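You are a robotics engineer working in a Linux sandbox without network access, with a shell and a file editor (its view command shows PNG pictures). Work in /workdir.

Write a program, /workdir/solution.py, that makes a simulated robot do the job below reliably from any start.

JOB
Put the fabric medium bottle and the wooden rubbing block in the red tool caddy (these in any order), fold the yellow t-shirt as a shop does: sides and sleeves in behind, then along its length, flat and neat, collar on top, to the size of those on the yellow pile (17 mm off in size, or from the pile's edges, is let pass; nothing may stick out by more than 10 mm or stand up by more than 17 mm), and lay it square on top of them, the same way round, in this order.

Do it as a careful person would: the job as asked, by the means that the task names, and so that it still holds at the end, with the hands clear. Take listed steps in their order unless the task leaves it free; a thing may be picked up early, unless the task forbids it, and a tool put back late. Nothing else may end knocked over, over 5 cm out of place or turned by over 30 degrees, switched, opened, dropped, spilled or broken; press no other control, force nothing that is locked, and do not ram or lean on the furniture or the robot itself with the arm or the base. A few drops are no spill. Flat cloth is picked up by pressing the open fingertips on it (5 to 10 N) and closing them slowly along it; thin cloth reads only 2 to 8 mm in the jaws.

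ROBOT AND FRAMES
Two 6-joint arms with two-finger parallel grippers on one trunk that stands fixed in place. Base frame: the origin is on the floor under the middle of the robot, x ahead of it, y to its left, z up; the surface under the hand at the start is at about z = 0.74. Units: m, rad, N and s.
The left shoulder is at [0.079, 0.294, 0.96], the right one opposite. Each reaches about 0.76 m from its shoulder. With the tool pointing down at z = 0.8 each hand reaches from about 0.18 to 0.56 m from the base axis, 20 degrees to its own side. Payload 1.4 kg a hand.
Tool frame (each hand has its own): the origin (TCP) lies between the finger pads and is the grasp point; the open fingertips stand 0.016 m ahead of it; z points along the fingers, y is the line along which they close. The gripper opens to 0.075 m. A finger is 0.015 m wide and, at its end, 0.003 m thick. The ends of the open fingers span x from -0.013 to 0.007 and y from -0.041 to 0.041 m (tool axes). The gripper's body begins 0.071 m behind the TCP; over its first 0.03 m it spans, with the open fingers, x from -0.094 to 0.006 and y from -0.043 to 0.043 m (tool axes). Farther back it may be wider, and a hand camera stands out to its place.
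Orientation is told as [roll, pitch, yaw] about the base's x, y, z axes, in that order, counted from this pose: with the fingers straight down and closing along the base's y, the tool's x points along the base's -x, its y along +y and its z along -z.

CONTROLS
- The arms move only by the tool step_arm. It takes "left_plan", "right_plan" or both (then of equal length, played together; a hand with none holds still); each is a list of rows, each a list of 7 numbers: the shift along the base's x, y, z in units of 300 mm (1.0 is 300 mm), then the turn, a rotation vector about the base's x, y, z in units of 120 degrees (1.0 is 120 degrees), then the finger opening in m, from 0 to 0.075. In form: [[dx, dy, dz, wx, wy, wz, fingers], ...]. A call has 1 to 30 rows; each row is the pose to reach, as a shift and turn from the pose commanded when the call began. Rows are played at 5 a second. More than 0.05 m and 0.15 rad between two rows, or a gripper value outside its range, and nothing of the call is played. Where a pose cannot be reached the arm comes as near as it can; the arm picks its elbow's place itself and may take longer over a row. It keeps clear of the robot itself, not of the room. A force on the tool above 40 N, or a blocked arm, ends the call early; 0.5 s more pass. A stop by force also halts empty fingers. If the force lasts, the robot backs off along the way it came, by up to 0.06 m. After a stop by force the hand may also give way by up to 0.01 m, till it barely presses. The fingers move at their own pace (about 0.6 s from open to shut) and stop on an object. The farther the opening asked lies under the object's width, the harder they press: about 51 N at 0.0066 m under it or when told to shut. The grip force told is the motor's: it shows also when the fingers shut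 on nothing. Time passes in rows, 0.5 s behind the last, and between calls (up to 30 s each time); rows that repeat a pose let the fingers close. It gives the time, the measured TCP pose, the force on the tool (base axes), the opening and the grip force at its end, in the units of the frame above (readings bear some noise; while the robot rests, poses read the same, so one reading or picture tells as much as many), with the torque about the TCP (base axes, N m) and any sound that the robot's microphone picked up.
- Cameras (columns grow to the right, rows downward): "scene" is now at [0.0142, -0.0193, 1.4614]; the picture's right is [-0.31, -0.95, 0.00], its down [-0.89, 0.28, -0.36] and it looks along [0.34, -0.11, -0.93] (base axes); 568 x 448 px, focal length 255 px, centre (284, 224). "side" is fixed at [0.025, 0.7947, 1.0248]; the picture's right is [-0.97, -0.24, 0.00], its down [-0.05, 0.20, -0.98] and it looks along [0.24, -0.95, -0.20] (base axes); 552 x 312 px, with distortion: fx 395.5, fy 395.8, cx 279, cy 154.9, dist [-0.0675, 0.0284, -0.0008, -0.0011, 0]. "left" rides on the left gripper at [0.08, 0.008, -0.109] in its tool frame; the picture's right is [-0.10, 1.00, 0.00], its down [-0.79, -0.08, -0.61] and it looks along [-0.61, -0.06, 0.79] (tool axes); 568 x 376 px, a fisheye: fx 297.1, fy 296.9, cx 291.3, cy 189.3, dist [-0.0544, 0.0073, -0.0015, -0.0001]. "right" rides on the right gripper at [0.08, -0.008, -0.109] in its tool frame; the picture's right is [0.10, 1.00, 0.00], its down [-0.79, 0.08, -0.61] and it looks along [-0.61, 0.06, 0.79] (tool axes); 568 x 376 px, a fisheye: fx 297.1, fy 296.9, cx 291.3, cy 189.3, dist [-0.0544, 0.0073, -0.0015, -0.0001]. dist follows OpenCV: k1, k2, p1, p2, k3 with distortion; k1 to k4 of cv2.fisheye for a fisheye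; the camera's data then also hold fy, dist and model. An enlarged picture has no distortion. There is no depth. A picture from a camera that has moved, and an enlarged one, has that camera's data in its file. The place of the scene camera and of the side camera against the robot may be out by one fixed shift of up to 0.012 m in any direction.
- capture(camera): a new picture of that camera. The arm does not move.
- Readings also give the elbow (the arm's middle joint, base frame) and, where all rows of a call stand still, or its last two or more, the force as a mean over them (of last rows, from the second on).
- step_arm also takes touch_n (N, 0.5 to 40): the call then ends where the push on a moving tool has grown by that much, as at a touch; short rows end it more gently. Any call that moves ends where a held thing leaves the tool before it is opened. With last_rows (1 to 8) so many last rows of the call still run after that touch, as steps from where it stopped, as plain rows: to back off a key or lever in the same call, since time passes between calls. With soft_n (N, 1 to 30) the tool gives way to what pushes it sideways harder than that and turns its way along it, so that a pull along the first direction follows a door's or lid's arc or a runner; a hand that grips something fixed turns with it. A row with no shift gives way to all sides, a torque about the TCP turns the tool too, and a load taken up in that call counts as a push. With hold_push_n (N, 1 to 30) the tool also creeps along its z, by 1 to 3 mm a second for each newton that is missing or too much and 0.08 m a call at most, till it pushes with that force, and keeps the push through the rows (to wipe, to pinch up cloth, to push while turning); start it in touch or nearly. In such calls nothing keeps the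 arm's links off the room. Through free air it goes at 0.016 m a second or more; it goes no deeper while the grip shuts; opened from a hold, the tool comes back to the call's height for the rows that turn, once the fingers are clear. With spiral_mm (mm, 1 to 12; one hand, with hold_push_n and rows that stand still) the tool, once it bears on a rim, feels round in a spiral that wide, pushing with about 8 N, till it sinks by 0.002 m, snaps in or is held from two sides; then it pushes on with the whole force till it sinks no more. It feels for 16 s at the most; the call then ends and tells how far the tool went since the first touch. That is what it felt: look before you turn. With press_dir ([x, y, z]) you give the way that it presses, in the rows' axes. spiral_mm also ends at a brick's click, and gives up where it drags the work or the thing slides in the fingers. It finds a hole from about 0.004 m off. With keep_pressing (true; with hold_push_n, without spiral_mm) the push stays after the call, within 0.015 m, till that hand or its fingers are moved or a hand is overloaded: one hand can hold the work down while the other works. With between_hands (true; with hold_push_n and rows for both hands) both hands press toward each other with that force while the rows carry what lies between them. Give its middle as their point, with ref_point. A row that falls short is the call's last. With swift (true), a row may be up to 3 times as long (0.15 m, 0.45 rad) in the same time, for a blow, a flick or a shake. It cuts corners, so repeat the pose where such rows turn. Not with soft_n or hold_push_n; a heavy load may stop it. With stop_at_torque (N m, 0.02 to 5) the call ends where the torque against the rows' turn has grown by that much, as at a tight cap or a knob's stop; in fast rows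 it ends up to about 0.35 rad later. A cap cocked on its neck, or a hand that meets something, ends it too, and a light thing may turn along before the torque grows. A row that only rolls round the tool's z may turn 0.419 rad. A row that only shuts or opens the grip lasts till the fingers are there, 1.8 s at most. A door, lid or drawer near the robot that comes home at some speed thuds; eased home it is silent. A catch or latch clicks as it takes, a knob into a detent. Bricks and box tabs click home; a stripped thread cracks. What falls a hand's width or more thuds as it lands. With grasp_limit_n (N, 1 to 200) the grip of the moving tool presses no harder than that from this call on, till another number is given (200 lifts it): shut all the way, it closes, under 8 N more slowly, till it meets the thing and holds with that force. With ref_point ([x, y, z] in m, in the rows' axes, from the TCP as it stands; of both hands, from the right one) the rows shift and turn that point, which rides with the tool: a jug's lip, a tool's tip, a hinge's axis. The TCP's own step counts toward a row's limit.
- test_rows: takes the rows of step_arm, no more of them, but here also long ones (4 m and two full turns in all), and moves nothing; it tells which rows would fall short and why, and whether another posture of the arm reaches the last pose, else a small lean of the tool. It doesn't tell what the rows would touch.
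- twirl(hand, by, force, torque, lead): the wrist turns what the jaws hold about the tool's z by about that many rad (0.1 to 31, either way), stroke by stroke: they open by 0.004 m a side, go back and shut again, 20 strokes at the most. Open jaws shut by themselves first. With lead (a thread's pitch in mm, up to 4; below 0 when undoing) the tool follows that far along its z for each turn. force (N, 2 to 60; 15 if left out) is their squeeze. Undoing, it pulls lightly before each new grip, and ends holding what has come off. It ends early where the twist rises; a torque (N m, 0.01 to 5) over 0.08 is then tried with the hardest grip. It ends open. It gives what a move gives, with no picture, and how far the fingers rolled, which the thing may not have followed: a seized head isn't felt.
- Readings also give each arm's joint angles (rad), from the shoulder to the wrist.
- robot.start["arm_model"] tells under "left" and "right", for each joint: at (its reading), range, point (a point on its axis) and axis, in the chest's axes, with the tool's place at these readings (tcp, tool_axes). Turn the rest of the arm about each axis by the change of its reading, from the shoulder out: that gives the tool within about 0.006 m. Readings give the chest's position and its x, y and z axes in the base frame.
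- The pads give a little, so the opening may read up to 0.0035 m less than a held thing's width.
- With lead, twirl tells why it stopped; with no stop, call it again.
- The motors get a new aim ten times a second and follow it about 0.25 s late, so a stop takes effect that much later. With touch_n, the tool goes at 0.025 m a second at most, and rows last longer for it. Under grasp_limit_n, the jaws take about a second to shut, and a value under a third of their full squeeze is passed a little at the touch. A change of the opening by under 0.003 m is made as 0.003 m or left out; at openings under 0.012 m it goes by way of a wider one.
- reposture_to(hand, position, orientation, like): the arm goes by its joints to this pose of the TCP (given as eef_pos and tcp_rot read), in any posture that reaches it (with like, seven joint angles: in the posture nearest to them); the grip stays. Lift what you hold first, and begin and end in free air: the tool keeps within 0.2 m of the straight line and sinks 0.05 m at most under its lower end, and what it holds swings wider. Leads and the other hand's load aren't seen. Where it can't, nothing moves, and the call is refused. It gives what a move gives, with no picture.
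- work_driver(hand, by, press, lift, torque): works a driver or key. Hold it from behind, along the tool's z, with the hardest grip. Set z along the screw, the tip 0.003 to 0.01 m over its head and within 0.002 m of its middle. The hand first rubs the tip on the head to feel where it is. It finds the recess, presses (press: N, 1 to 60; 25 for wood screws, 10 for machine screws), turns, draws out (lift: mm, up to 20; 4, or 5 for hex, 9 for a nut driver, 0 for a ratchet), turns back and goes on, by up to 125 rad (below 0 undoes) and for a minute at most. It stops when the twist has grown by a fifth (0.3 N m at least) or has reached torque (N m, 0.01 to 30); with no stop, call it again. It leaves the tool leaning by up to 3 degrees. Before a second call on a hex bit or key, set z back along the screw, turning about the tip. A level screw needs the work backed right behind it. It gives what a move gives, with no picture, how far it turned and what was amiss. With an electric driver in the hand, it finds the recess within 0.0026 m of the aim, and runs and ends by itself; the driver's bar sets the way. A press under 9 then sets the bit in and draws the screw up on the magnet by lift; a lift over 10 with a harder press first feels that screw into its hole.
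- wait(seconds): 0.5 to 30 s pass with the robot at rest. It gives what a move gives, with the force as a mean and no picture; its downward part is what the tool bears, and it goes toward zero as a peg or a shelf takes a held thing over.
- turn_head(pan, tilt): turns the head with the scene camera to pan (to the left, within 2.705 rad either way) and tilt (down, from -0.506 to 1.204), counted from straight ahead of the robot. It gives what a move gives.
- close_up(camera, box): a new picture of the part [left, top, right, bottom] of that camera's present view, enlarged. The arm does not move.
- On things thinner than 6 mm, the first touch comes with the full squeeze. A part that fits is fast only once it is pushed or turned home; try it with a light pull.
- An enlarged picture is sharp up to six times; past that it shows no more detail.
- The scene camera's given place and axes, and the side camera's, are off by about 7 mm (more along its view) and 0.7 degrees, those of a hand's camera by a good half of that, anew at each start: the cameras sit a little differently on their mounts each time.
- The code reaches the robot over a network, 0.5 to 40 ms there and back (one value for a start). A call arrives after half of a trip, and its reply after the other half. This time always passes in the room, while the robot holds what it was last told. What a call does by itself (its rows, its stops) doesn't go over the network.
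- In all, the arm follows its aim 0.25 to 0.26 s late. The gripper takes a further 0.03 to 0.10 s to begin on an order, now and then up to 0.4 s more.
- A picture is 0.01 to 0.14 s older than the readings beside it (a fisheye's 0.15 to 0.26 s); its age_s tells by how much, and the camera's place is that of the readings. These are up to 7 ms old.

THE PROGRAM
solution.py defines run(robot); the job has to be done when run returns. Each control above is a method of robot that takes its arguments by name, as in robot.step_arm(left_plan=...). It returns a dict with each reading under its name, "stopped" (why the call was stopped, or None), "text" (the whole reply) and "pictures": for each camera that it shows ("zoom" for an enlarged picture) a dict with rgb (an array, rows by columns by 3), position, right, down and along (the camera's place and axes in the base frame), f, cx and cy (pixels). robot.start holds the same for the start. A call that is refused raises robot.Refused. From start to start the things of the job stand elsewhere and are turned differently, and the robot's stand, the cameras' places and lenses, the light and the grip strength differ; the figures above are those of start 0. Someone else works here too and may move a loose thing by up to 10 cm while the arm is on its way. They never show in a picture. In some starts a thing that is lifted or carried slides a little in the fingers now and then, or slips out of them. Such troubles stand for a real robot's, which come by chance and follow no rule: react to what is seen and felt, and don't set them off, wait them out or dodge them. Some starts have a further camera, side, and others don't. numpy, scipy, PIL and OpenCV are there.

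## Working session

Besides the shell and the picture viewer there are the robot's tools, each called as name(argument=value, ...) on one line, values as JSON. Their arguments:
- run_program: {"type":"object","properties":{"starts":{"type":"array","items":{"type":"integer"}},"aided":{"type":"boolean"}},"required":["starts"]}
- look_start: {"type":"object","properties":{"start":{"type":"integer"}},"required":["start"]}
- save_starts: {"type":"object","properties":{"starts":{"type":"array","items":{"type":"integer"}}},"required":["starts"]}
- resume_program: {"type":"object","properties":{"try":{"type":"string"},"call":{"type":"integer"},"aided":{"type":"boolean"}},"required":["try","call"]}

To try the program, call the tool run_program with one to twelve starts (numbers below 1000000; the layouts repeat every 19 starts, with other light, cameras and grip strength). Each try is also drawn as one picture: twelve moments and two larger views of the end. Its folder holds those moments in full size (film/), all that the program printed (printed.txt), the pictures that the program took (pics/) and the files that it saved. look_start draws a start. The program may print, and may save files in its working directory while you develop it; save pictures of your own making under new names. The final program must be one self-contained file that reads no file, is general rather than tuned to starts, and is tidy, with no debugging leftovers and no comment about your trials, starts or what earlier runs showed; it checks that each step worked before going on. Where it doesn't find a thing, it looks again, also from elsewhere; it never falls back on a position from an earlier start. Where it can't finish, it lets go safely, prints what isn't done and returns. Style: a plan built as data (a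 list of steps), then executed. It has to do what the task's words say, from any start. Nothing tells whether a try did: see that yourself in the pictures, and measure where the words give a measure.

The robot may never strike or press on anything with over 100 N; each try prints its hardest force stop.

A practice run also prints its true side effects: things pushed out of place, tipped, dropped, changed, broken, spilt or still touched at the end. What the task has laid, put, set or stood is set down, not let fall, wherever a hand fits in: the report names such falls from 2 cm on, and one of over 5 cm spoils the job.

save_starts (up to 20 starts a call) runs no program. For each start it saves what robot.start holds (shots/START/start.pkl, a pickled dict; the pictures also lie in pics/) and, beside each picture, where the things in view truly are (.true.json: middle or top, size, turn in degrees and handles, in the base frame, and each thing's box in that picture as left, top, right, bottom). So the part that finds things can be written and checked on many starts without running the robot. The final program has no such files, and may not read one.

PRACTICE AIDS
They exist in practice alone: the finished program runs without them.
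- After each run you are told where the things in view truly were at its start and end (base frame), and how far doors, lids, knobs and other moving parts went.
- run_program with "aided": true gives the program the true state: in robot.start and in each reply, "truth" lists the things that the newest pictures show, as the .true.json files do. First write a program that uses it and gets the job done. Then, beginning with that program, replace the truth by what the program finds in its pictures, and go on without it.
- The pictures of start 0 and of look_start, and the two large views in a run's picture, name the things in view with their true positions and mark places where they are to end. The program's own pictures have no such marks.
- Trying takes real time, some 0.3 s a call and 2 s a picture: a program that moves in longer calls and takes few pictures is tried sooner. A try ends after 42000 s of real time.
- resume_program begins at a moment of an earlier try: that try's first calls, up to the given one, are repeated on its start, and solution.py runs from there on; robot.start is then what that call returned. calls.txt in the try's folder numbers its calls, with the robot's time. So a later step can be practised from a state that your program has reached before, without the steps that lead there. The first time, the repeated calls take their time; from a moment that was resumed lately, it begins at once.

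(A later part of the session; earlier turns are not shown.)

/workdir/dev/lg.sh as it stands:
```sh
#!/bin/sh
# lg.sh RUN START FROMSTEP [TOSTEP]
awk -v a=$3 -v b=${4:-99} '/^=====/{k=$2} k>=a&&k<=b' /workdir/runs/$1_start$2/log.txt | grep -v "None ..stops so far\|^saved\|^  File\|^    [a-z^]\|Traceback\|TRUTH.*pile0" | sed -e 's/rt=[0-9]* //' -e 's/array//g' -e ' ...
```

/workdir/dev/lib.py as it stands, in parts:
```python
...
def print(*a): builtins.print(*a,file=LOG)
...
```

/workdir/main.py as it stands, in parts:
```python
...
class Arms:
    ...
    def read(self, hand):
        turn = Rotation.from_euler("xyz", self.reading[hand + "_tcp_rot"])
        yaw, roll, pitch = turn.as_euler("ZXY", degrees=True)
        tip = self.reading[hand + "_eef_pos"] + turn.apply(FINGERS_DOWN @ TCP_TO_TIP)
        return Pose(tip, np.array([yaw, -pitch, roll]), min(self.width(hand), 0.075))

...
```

```bash
cd /workdir; W=170 dev/lg.sh 036 40 1 2 | grep -v "park\|capture\|register" | cut -c1-220; for d in runs/03[0-6]_start*; do [ -f $d/log.txt ] && echo $d $(grep -c "> hover_over" $d/log.txt) $(grep -h "^    !" $d/log.txt | grep -vi "touch\|out of reach" | cut -c1-110 | sort | uniq -c | head -3); done
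```

```text
===== 1 put the bottle in the caddy
#18 look<look_for close_up
 > find_caddy Frame(origin=([0.456 , 0.0878]), angle=0.0)
 > look_for Frame(origin=([ 0.3059, -0.0495]), angle=0.0)
#20 t=21.6 move<hover_over n=15 L p=[ 0.3155 -0.0581 0.8675] e=[ 7 -7 -2] lean=[-38 2 0] F=[-4.7, 5.5, -1.4] w=0.075 g=0.1
 > hover_over Frame(origin=([ 0.3113, -0.054 ]), angle=0.0)
#23 t=22.5 move<pick_up n=1 L p=[ 0.3136 -0.0532 0.8695] e=[ 0 3 -3] lean=[-38 -1 1] F=[5.4, -7.8, 0.5] w=0.075 g=0.0
#25 t=23.2 move<pick_up n=1 L p=[ 0.3114 -0.0519 0.8568] e=[-2 4 -1] lean=[-38 -1 1] F=[5.7, -6.1, -0.3] w=0.075 g=0.0
#26 t=23.9 settle<pick_up n=1 L p=[ 0.3159 -0.0582 0.859 ] e=[1 0 1] lean=[-38 1 0] F=[-4.9, 8.8, 0.1] w=0.075 g=0.1
#27 t=28.1 pick_up<put_in_caddy n=9 L p=[ 0.3139 -0.0569 0.7734] e=[-1 2 4] lean=[-38 0 1] F=[0.3, 0.2, 8.7] w=0.075 g=0.0
#28 t=29.8 grip<pick_up n=1 L p=[ 0.3119 -0.0532 0.7748] e=[-3 5 6] lean=[-38 -1 1] F=[-3.5, 5.3, 10.5] w=0.0388 g=32.4
#30 t=30.9 move<pick_up n=3 L p=[ 0.3183 -0.0607 0.8468] e=[ 5 -5 -3] lean=[-39 1 0] F=[1.0, -0.9, -3.9] w=0.0388 g=31.9
#32 t=32.7 move<set_in_caddy n=6 L p=[ 0.4038 -0.0617 0.8554] e=[-2 1 1] lean=[-11 5 -3] F=[-7.6, 8.1, -2.0] w=0.0388 g=31.6
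 > find_caddy Frame(origin=([0.4701, 0.1066]), angle=1.3639276027679443)
#35 t=34.8 move<set_in_caddy n=7 L p=[0.4195 0.1164 0.8521] e=[-3 3 -2] lean=[-9 -1 1] F=[8.2, -3.5, -1.8] w=0.0384 g=30.6
#36 t=35.6 settle<set_in_caddy n=1 L p=[0.4276 0.1113 0.8554] e=[2 1 0] lean=[-10 1 0] F=[-8.8, 4.3, -1.0] w=0.0384 g=29.9
#37 t=39.7 set_in_caddy<put_in_caddy n=12 L p=[0.4266 0.1117 0.7802] e=[0 0 0] lean=[-10 0 1] F=[-3.3, 2.3, 0.1] w=0.0383 g=30.0
 ! stopped in row 12 (left hand): the force on the tool changed by as much as was asked; the commanded pose now lies on the row's line, as far along as the tool got 
#38 t=40.6 grip<set_down_and_clear n=1 L p=[0.4277 0.111 0.7809] e=[ 1 -1 1] lean=[-10 0 0] F=[-5.9, 3.2, 1.7] w=0.0563 g=0.0
#42 look<look_for close_up
 > find_caddy Frame(origin=([0.456 , 0.0878]), angle=0.0)
 > look_for Frame(origin=([0.4368, 0.1138]), angle=0.0)
errors {'left': ([ 2.9, -13.7, 7.8, -0.3, -0.3, -0.8, 2.2, -2. , 1.8]), 'right': ([ 8.4, -8. , -0. , -0.1, 0.1, 0.2, 2.2, -0.2, 1.1])}
TRUTH (last seen) yellow t-shirt {'centre': [0.524, -0.29, 0.742], 'corners': [[0.293, -0.123, 0.742], [0.293, -0.456, 0.742], [0.639, -0.542, 0.743], [0.639, -0.038, 0.7
TRUTH (last seen) pile {'centre': [0.425, -0.682, 0.771], 'yaw': -87.0, 'tilt': 0}
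===== 2 put the block in the caddy
#43 look<look_for close_up
 > find_caddy Frame(origin=([0.456 , 0.0878]), angle=0.0)
 > look_for Frame(origin=([ 0.4628, -0.0325]), angle=-22.61986541748047)
#45 t=48.8 move<hover_over n=13 L p=[ 0.4744 -0.0352 0.8281] e=[6 0 3] lean=[-22 15 -3] F=[-10.8, 7.2, 0.3] w=0.0643 g=0.1
 > hover_over Frame(origin=([ 0.467, -0.029]), angle=-22.38013458251953)
#48 t=49.8 move<pick_up n=1 L p=[ 0.4751 -0.0314 0.8266] e=[2 0 2] lean=[-22 14 -3] F=[3.3, -3.6, 2.0] w=0.0643 g=0.1
#50 t=50.8 move<pick_up n=2 L p=[ 0.4696 -0.0295 0.7965] e=[-3 2 4] lean=[-22 13 0] F=[1.1, -0.8, 2.1] w=0.0643 g=0.0
#51 t=51.5 settle<pick_up n=1 L p=[ 0.4748 -0.0325 0.7955] e=[0 0 2] lean=[-22 14 0] F=[-10.5, 8.5, 1.1] w=0.0643 g=0.1
#52 t=53.8 pick_up<put_in_caddy n=5 L p=[ 0.472 -0.0324 0.7561] e=[-3 0 8] lean=[-23 14 0] F=[-0.2, 0.0, 10.9] w=0.0642 g=0.0
#53 t=55.9 grip<pick_up n=1 L p=[ 0.4722 -0.0371 0.7556] e=[-3 -4 7] lean=[-22 14 -1] F=[-0.8, -1.3, 9.5] w=0.0418 g=30.2
#55 t=57.0 move<pick_up n=3 L p=[ 0.4784 -0.0332 0.8268] e=[ 6 -2 -4] lean=[-22 15 -3] F=[0.1, -0.7, -4.8] w=0.0418 g=30.6
#57 t=58.8 move<set_in_caddy n=5 L p=[ 0.4047 -0.0652 0.8319] e=[-1 -3 -3] lean=[11 12 0] F=[4.3, -4.6, -2.1] w=0.0418 g=30.3
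 > find_caddy Frame(origin=([0.4738, 0.116 ]), angle=-2.3215255737304688)
#60 t=61.3 move<set_in_caddy n=9 L p=[0.5092 0.1131 0.8321] e=[-3 0 -3] lean=[13 11 1] F=[10.9, -4.8, -1.4] w=0.0418 g=29.9
#61 t=62.1 settle<set_in_caddy n=1 L p=[0.5142 0.1122 0.8347] e=[ 1 -1 -2] lean=[12 12 0] F=[-2.7, 0.8, -3.0] w=0.0418 g=30.1
#62 t=63.1 set_in_caddy<put_in_caddy n=12 L p=[0.5129 0.1131 0.8318] e=[0 0 0] lean=[12 12 1] F=[7.3, -3.8, -1.3] w=0.0418 g=30.3
 ! stopped in row 2 (left hand): the force on the tool changed by as much as was asked; the commanded pose now lies on the row's line, as far along as the tool got 
#63 t=64.1 set_in_caddy<put_in_caddy n=2 L p=[0.4964 0.118 0.8338] e=[-3 1 -1] lean=[12 11 0] F=[9.1, -3.5, -1.0] w=0.0418 g=30.5
#64 t=68.3 set_in_caddy<put_in_caddy n=12 L p=[0.5009 0.1159 0.7583] e=[0 0 0] lean=[12 12 0] F=[-8.5, 3.6, 0.2] w=0.0418 g=29.8
 ! stopped in row 12 (left hand): the force on the tool changed by as much as was asked; the commanded pose now lies on the row's line, as far along as the tool got 
#65 t=69.5 grip<set_down_and_clear n=1 L p=[0.5012 0.1155 0.7585] e=[0 0 0] lean=[12 12 0] F=[-0.8, 0.4, 0.9] w=0.0557 g=0.0
#69 look<look_for close_up
 > find_caddy Frame(origin=([0.458 , 0.0898]), angle=0.0)
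 > look_for Frame(origin=([0.4964, 0.1154]), angle=12.264774322509766)
errors {'left': ([ 1.3, -14.2, 6.4, -0.1, -0.3, -0.8, 1.2, -2. , 1.9]), 'right': ([ 8.4, -8. , -0. , -0.1, 0.1, 0.2, 2.2, -0.2, 1.1])}
TRUTH (last seen) yellow t-shirt {'centre': [0.524, -0.29, 0.742], 'corners': [[0.293, -0.123, 0.742], [0.293, -0.456, 0.742], [0.639, -0.542, 0.743], [0.639, -0.038, 0.7
TRUTH (last seen) pile {'centre': [0.425, -0.682, 0.771], 'yaw': -87.0, 'tilt': 0}
runs/030_start10 0
runs/031_start1 2 2 ! stopped in row 12 (left hand): the force on the tool changed by as much as was asked; the commanded pose 1 ! stopped in row 8 (left hand): the force on the tool changed by as much as was asked; the commanded pose
runs/031_start10 2 2 ! stopped in row 12 (left hand): the force on the tool changed by as much as was asked; the commanded pose
runs/031_start13 2 1 ! stopped in row 11 (left hand): the force on the tool changed by as much as was asked; the commanded pose 1 ! stopped in row 12 (left hand): the force on the tool changed by as much as was asked; the commanded pose 1 ! stopped in row 6 (left hand): the force on the tool changed by as much as was asked; the commanded pose
runs/031_start18 2 2 ! stopped in row 12 (left hand): the force on the tool changed by as much as was asked; the commanded pose
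runs/031_start2 2 1 ! None ['the left forearm leant on something, up to 5 N'] 1 ! stopped in row 11 (left hand): the force on the tool changed by as much as was asked; the commanded pose 1 ! stopped in row 12 (left hand): the force on the tool changed by as much as was asked; the commanded pose
runs/031_start4 2 2 ! stopped in row 12 (left hand): the force on the tool changed by as much as was asked; the commanded pose 1 ! stopped in row 2 (left hand): the force on the tool changed by as much as was asked; the commanded pose 2 ! stopped in row 3 (left hand): the force on the tool changed by as much as was asked; the commanded pose
runs/032_start10 0
runs/033_start10 0
runs/034_start10 2 2 ! stopped in row 12 (left hand): the force on the tool changed by as much as was asked; the commanded pose
runs/034_start12 2 2 ! stopped in row 12 (left hand): the force on the tool changed by as much as was asked; the commanded pose 1 ! stopped in row 3 (right hand): the force on the tool passed its limit at 48 N (the readings are from aft 1 ! stopped in row 3 (right hand): the force on the tool passed its limit at 56 N (the readings are from aft
runs/034_start18 2 2 ! stopped in row 12 (left hand): the force on the tool changed by as much as was asked; the commanded pose 1 ! stopped in row 5 (right hand): the arm was blocked (arm near the robot's body); the commanded pose is no
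runs/034_start2 2 1 ! None ['the left forearm leant on something, up to 10 N'] 2 ! stopped in row 12 (left hand): the force on the tool changed by as much as was asked; the commanded pose
runs/034_start4 2 2 ! stopped in row 12 (left hand): the force on the tool changed by as much as was asked; the commanded pose
runs/034_start9 2 2 ! stopped in row 12 (left hand): the force on the tool changed by as much as was asked; the commanded pose
runs/035_start10 2 2 ! stopped in row 12 (left hand): the force on the tool changed by as much as was asked; the commanded pose
runs/035_start12 2 2 ! stopped in row 12 (left hand): the force on the tool changed by as much as was asked; the commanded pose 1 ! stopped in row 5 (left hand): the arm was blocked (arm near the robot's body); the commanded pose is now
runs/035_start18 2 2 ! stopped in row 12 (left hand): the force on the tool changed by as much as was asked; the commanded pose
runs/035_start2 2 1 ! None ['the left forearm leant on something, up to 9 N'] 2 ! stopped in row 12 (left hand): the force on the tool changed by as much as was asked; the commanded pose
runs/035_start4 2 2 ! stopped in row 12 (left hand): the force on the tool changed by as much as was asked; the commanded pose
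runs/035_start7 2 1 ! stopped in row 12 (left hand): the force on the tool changed by as much as was asked; the commanded pose 1 ! stopped in row 3 (left hand): the held thing left the tool; the commanded pose is now the measured one [
runs/036_start10 2 2 ! stopped in row 12 (left hand): the force on the tool changed by as much as was asked; the commanded pose
runs/036_start12 2 2 ! stopped in row 12 (left hand): the force on the tool changed by as much as was asked; the commanded pose
runs/036_start28 2 2 ! stopped in row 12 (left hand): the force on the tool changed by as much as was asked; the commanded pose
runs/036_start4 3 2 ! stopped in row 12 (left hand): the force on the tool changed by as much as was asked; the commanded pose 3 ! stopped in row 3 (left hand): the force on the tool changed by as much as was asked; the commanded pose 1 ! stopped in row 4 (left hand): the force on the tool changed by as much as was asked; the commanded pose
runs/036_start40 2 1 ! None ['the left forearm leant on something, up to 18 N'] 2 ! stopped in row 12 (left hand): the force on the tool changed by as much as was asked; the commanded pose 1 ! stopped in row 2 (left hand): the force on the tool changed by as much as was asked; the commanded pose
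runs/036_start7 2 2 ! stopped in row 12 (left hand): the force on the tool changed by as much as was asked; the commanded pose
```

```bash
cd /workdir; for d in runs/03[1-6]_start*; do [ -f $d/log.txt ] && grep -H -B3 "leant\|was blocked\|left the tool" $d/log.txt | sed -e 's/rt=[0-9]* //' -e 's/  */ /g' -e 's/runs.//' -e 's/.log.txt//' | cut -c1-200; done; python3 - <<'E'
import re,glob,numpy as np
np.set_printoptions(precision=0,suppress=True)
for f in sorted(glob.glob('/workdir/runs/03[1-6]_start*/log.txt')):
    L=open(f).read().split('\n'); out=[]
    for i,l in enumerate(L):
        if 'grip<set_down_and_clear' in l:
            g=lambda l:np.array([float(x) for x in re.search(r'\[([^\]]*)\]',l).group(1).replace(',',' ').split()])[:2]
            T=g(l); prev=[x for x in L[:i] if '> find_caddy' in x]; nxt=[x for x in L[i:i+12] if '> look_for' in x or '> find_caddy' in x]
            try: out.append(f"hand-scene {(g(prev[-1])-g(prev[-2]))*1000} seen-tip {(g(nxt[1])-T)*1000} in caddy {(g(nxt[1])-g(nxt[0]))*1000}")
            except Exception as e: out.append('?')
    if out: print(f.split('/')[3],*out,sep=' | ')
E
```

```text
031_start2-HOOK hung
031_start2-#88 t=102.8 move<carry_cloth n=22 L p=[0.2792 0.0114 1.0947] e=[ 3 2 -3] lean=[-34 25 -6] F=[4.4, -4.6, 5.5] w=0.0041 g=5.3
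031_start2-#88 t=102.8 move<carry_cloth n=22 R p=[ 0.6471 -0.024 1.0851] e=[ -6 -1 -13] lean=[ 4 66 13] F=[9.8, 7.6, 3.7] w=0.0034 g=51.4
031_start2: ! None ['the left forearm leant on something, up to 5 N']
034_start12-TRUTH laid pile0 {'centre': [0.374, -0.099, 0.75], 'yaw': -95.0, 'tilt': 0}
034_start12-#236 t=249.9 move<let_go n=7 L p=[ 0.224 -0.0183 0.7917] e=[0 0 0] lean=[-99 31 12] F=[-3.3, 2.6, 0.2] w=0.0301 g=0.1
034_start12-#236 t=249.9 move<let_go n=7 R p=[ 0.2219 -0.1231 0.7961] e=[0 0 0] lean=[ 79 27 -14] F=[-3.3, -0.3, 1.1] w=0.0304 g=0.0
034_start12: ! stopped in row 6 (right hand): the arm was blocked (arm near the robot's body); the commanded pose is now the measured one ["stopped in row 6 (right hand): the arm was blocked (arm near
034_start18-TRUTH laid pile0 {'centre': [0.364, -0.072, 0.75], 'yaw': -96.0, 'tilt': 0}
034_start18-#213 t=241.7 move<let_go n=8 L p=[ 0.2425 -0.0134 0.7994] e=[0 0 0] lean=[-98 38 15] F=[-2.7, 3.7, 0.7] w=0.0298 g=0.0
034_start18-#213 t=241.7 move<let_go n=8 R p=[ 0.2336 -0.1177 0.801 ] e=[0 0 0] lean=[ 79 31 -13] F=[-4.0, -2.3, 1.4] w=0.0305 g=0.1
034_start18: ! stopped in row 5 (right hand): the arm was blocked (arm near the robot's body); the commanded pose is now the measured one ["stopped in row 5 (right hand): the arm was blocked (arm near
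034_start2-===== 5 fold the sides and sleeves in behind
034_start2-#109 t=127.8 move<carry_cloth n=20 L p=[0.2925 0.0159 1.0977] e=[ 8 -2 0] lean=[ -5 16 -18] F=[1.2, 0.7, -5.7] w=0.0031 g=51.2
034_start2-#109 t=127.8 move<carry_cloth n=20 R p=[ 0.6474 -0.0135 1.0839] e=[ -4 1 -14] lean=[-4 68 16] F=[2.0, 2.6, 3.5] w=0.0032 g=51.1
034_start2: ! None ['the left forearm leant on something, up to 10 N']
035_start12-TRUTH laid pile0 {'centre': [0.368, -0.12, 0.75], 'yaw': -95.0, 'tilt': 0}
035_start12-#229 t=239.4 move<let_go n=7 L p=[ 0.2211 -0.0377 0.7969] e=[0 0 0] lean=[-98 38 0] F=[-3.4, 2.4, -0.9] w=0.0296 g=0.1
035_start12-#229 t=239.4 move<let_go n=7 R p=[ 0.2556 -0.1284 0.8036] e=[0 0 0] lean=[79 36 -1] F=[-4.6, -0.2, 0.5] w=0.0304 g=0.0
035_start12: ! stopped in row 5 (left hand): the arm was blocked (arm near the robot's body); the commanded pose is now the measured one ["stopped in row 5 (left hand): the arm was blocked (arm near t
035_start2-#116 t=139.2 move<carry_cloth n=27 R p=[ 0.6535 -0.311 0.913 ] e=[-3 -2 -2] lean=[-11 36 3] F=[-2.3, -0.6, 1.6] w=0.0036 g=50.9
035_start2-#118 t=144.4 move<carry_cloth n=21 L p=[ 0.3007 -0.0551 0.7502] e=[ 6 5 -5] lean=[ -3 -4 -29] F=[4.4, -3.6, -2.8] w=0.0031 g=50.0
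035_start2-#118 t=144.4 move<carry_cloth n=21 R p=[ 0.6759 -0.0939 0.7553] e=[ 0 -1 0] lean=[-10 42 8] F=[-1.7, -1.3, 5.6] w=0.0037 g=51.3
035_start2: ! None ['the left forearm leant on something, up to 9 N']
035_start7-#51 t=53.4 pick_up<put_in_caddy n=4 L p=[0.4922 0.0209 0.7577] e=[0 2 4] lean=[39 18 -3] F=[-0.2, 0.5, 3.0] w=0.0639 g=0.0
035_start7-#52 t=55.0 grip<pick_up n=1 L p=[0.4927 0.0197 0.7561] e=[1 1 2] lean=[39 18 -3] F=[-9.1, 7.5, 0.1] w=0.0417 g=31.6
035_start7-#54 t=56.9 move<pick_up n=3 L p=[0.4938 0.0202 0.8295] e=[0 0 0] lean=[39 18 -3] F=[0.3, 0.0, -0.2] w=0.0128 g=0.1
035_start7: ! stopped in row 3 (left hand): the held thing left the tool; the commanded pose is now the measured one ['stopped in row 3 (left hand): the held thing left the tool; the commanded pose is
036_start40-===== 5 fold the sides and sleeves in behind
036_start40-#110 t=130.3 move<carry_cloth n=21 L p=[0.3087 0.0187 1.099 ] e=[8 1 1] lean=[ -3 16 -18] F=[0.8, -0.3, -3.5] w=0.004 g=8.6
036_start40-#110 t=130.3 move<carry_cloth n=21 R p=[ 0.6748 -0.0128 1.088 ] e=[ -2 2 -10] lean=[ 0 73 16] F=[-7.6, -4.8, -3.6] w=0.0047 g=7.3
036_start40: ! None ['the left forearm leant on something, up to 18 N']
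--
036_start40-TRUTH over pile0 {'centre': [0.345, -0.143, 0.75], 'yaw': -91.0, 'tilt': 0}
036_start40-#273 t=297.4 move<let_go n=7 L p=[ 0.2315 -0.0964 0.7994] e=[0 0 0] lean=[-98 38 0] F=[-2.7, 4.2, -0.2] w=0.0298 g=0.1
036_start40-#273 t=297.4 move<let_go n=7 R p=[ 0.2258 -0.2142 0.8039] e=[0 0 0] lean=[79 32 0] F=[-3.5, 1.2, 0.3] w=0.0298 g=0.0
036_start40: ! stopped in row 4 (right hand): the arm was blocked (arm near the robot's body); the commanded pose is now the measured one ["stopped in row 4 (right hand): the arm was blocked (arm near
031_start1 | hand-scene [-0. 15.] seen-tip [ 5. -9.] in caddy [-42.  13.] | hand-scene [16. 11.] seen-tip [ 13. -11.] in caddy [53. -2.]
031_start10 | hand-scene [-1.  7.] seen-tip [ 4. -2.] in caddy [-44.  13.] | hand-scene [-2.  2.] seen-tip [5. 1.] in caddy [38.  2.]
031_start13 | hand-scene [ 5. 15.] seen-tip [ 7. -4.] in caddy [-36.  19.] | hand-scene [20. 28.] seen-tip [ 2. -8.] in caddy [50. 20.]
031_start18 | hand-scene [-4.  6.] seen-tip [-1. -2.] in caddy [-53.  11.] | hand-scene [-10.  10.] seen-tip [4. 0.] in caddy [29. 11.]
031_start2 | hand-scene [ 8. 16.] seen-tip [ 6. -0.] in caddy [-33.  24.] | hand-scene [11. 30.] seen-tip [-6. -4.] in caddy [44. 23.]
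031_start4 | hand-scene [-1. 17.] seen-tip [ 4. -8.] in caddy [-44.  15.] | hand-scene [ 7. 19.] seen-tip [ 1. -9.] in caddy [35. 13.]
034_start10 | hand-scene [-1.  6.] seen-tip [ 5. -2.] in caddy [-44.  13.] | hand-scene [7. 9.] seen-tip [ 9. -1.] in caddy [51.  6.]
034_start12 | hand-scene [0. 6.] seen-tip [-5. -2.] in caddy [-52.   7.] | ?
034_start18 | hand-scene [-8.  7.] seen-tip [-1.  0.] in caddy [-57.  14.] | hand-scene [-7. 13.] seen-tip [ 1. -3.] in caddy [30. 10.]
034_start2 | hand-scene [5. 8.] seen-tip [9. 1.] in caddy [-31.  16.] | hand-scene [ 8. 11.] seen-tip [-3. -0.] in caddy [46.  8.]
034_start4 | hand-scene [-3.  4.] seen-tip [ 8. -4.] in caddy [-42.   8.] | hand-scene [-3.  8.] seen-tip [ 0. -4.] in caddy [39.  5.]
034_start9 | hand-scene [-5.  2.] seen-tip [3. 2.] in caddy [-46.  10.] | hand-scene [-11.   5.] seen-tip [-5. -1.] in caddy [23.  6.]
035_start10 | hand-scene [-1.  7.] seen-tip [ 5. -2.] in caddy [-44.  14.] | hand-scene [7. 9.] seen-tip [14. -3.] in caddy [53.  5.]
035_start12 | hand-scene [3. 8.] seen-tip [-7. -3.] in caddy [-51.   7.] | ?
035_start18 | hand-scene [-7.  4.] seen-tip [-1. -1.] in caddy [-57.   9.] | hand-scene [-8. 11.] seen-tip [ 4. -4.] in caddy [30.  6.]
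035_start2 | hand-scene [11. 17.] seen-tip [12.  2.] in caddy [-21.  27.] | hand-scene [14. 28.] seen-tip [-3. -3.] in caddy [51. 21.]
035_start4 | hand-scene [-4.  9.] seen-tip [-1. -4.] in caddy [-51.  13.] | hand-scene [ 5. 13.] seen-tip [-1. -6.] in caddy [47.  7.]
035_start7 | hand-scene [-7.  8.] seen-tip [ 3. -4.] in caddy [-51.  10.] | hand-scene [0. 0.] seen-tip [-48. 168.] in caddy [-1. -1.]
036_start10 | hand-scene [-1. 10.] seen-tip [ 6. -4.] in caddy [-42.  15.] | hand-scene [2. 6.] seen-tip [-1. -1.] in caddy [37.  3.]
036_start12 | hand-scene [-18.  27.] seen-tip [ 6. -8.] in caddy [-59.  24.] | ?
036_start28 | hand-scene [0. 4.] seen-tip [1. 2.] in caddy [-44.  13.] | hand-scene [-8. 13.] seen-tip [-7. -0.] in caddy [27. 14.]
036_start4 | hand-scene [-11.  14.] seen-tip [ 7. -7.] in caddy [-51.  13.] | hand-scene [0. 0.] seen-tip [-12.  15.] in caddy [  59. -102.] | hand-scene [-5. 14.] seen-tip [-4. -7.] in caddy [34.  6.]
036_start40 | hand-scene [14. 19.] seen-tip [9. 3.] in caddy [-19.  26.] | hand-scene [18. 28.] seen-tip [-5. -0.] in caddy [38. 26.]
036_start7 | hand-scene [-7. 12.] seen-tip [ 4. -3.] in caddy [-49.  13.] | hand-scene [0. 0.] seen-tip [  1. -12.] in caddy [ 42. -15.]
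```

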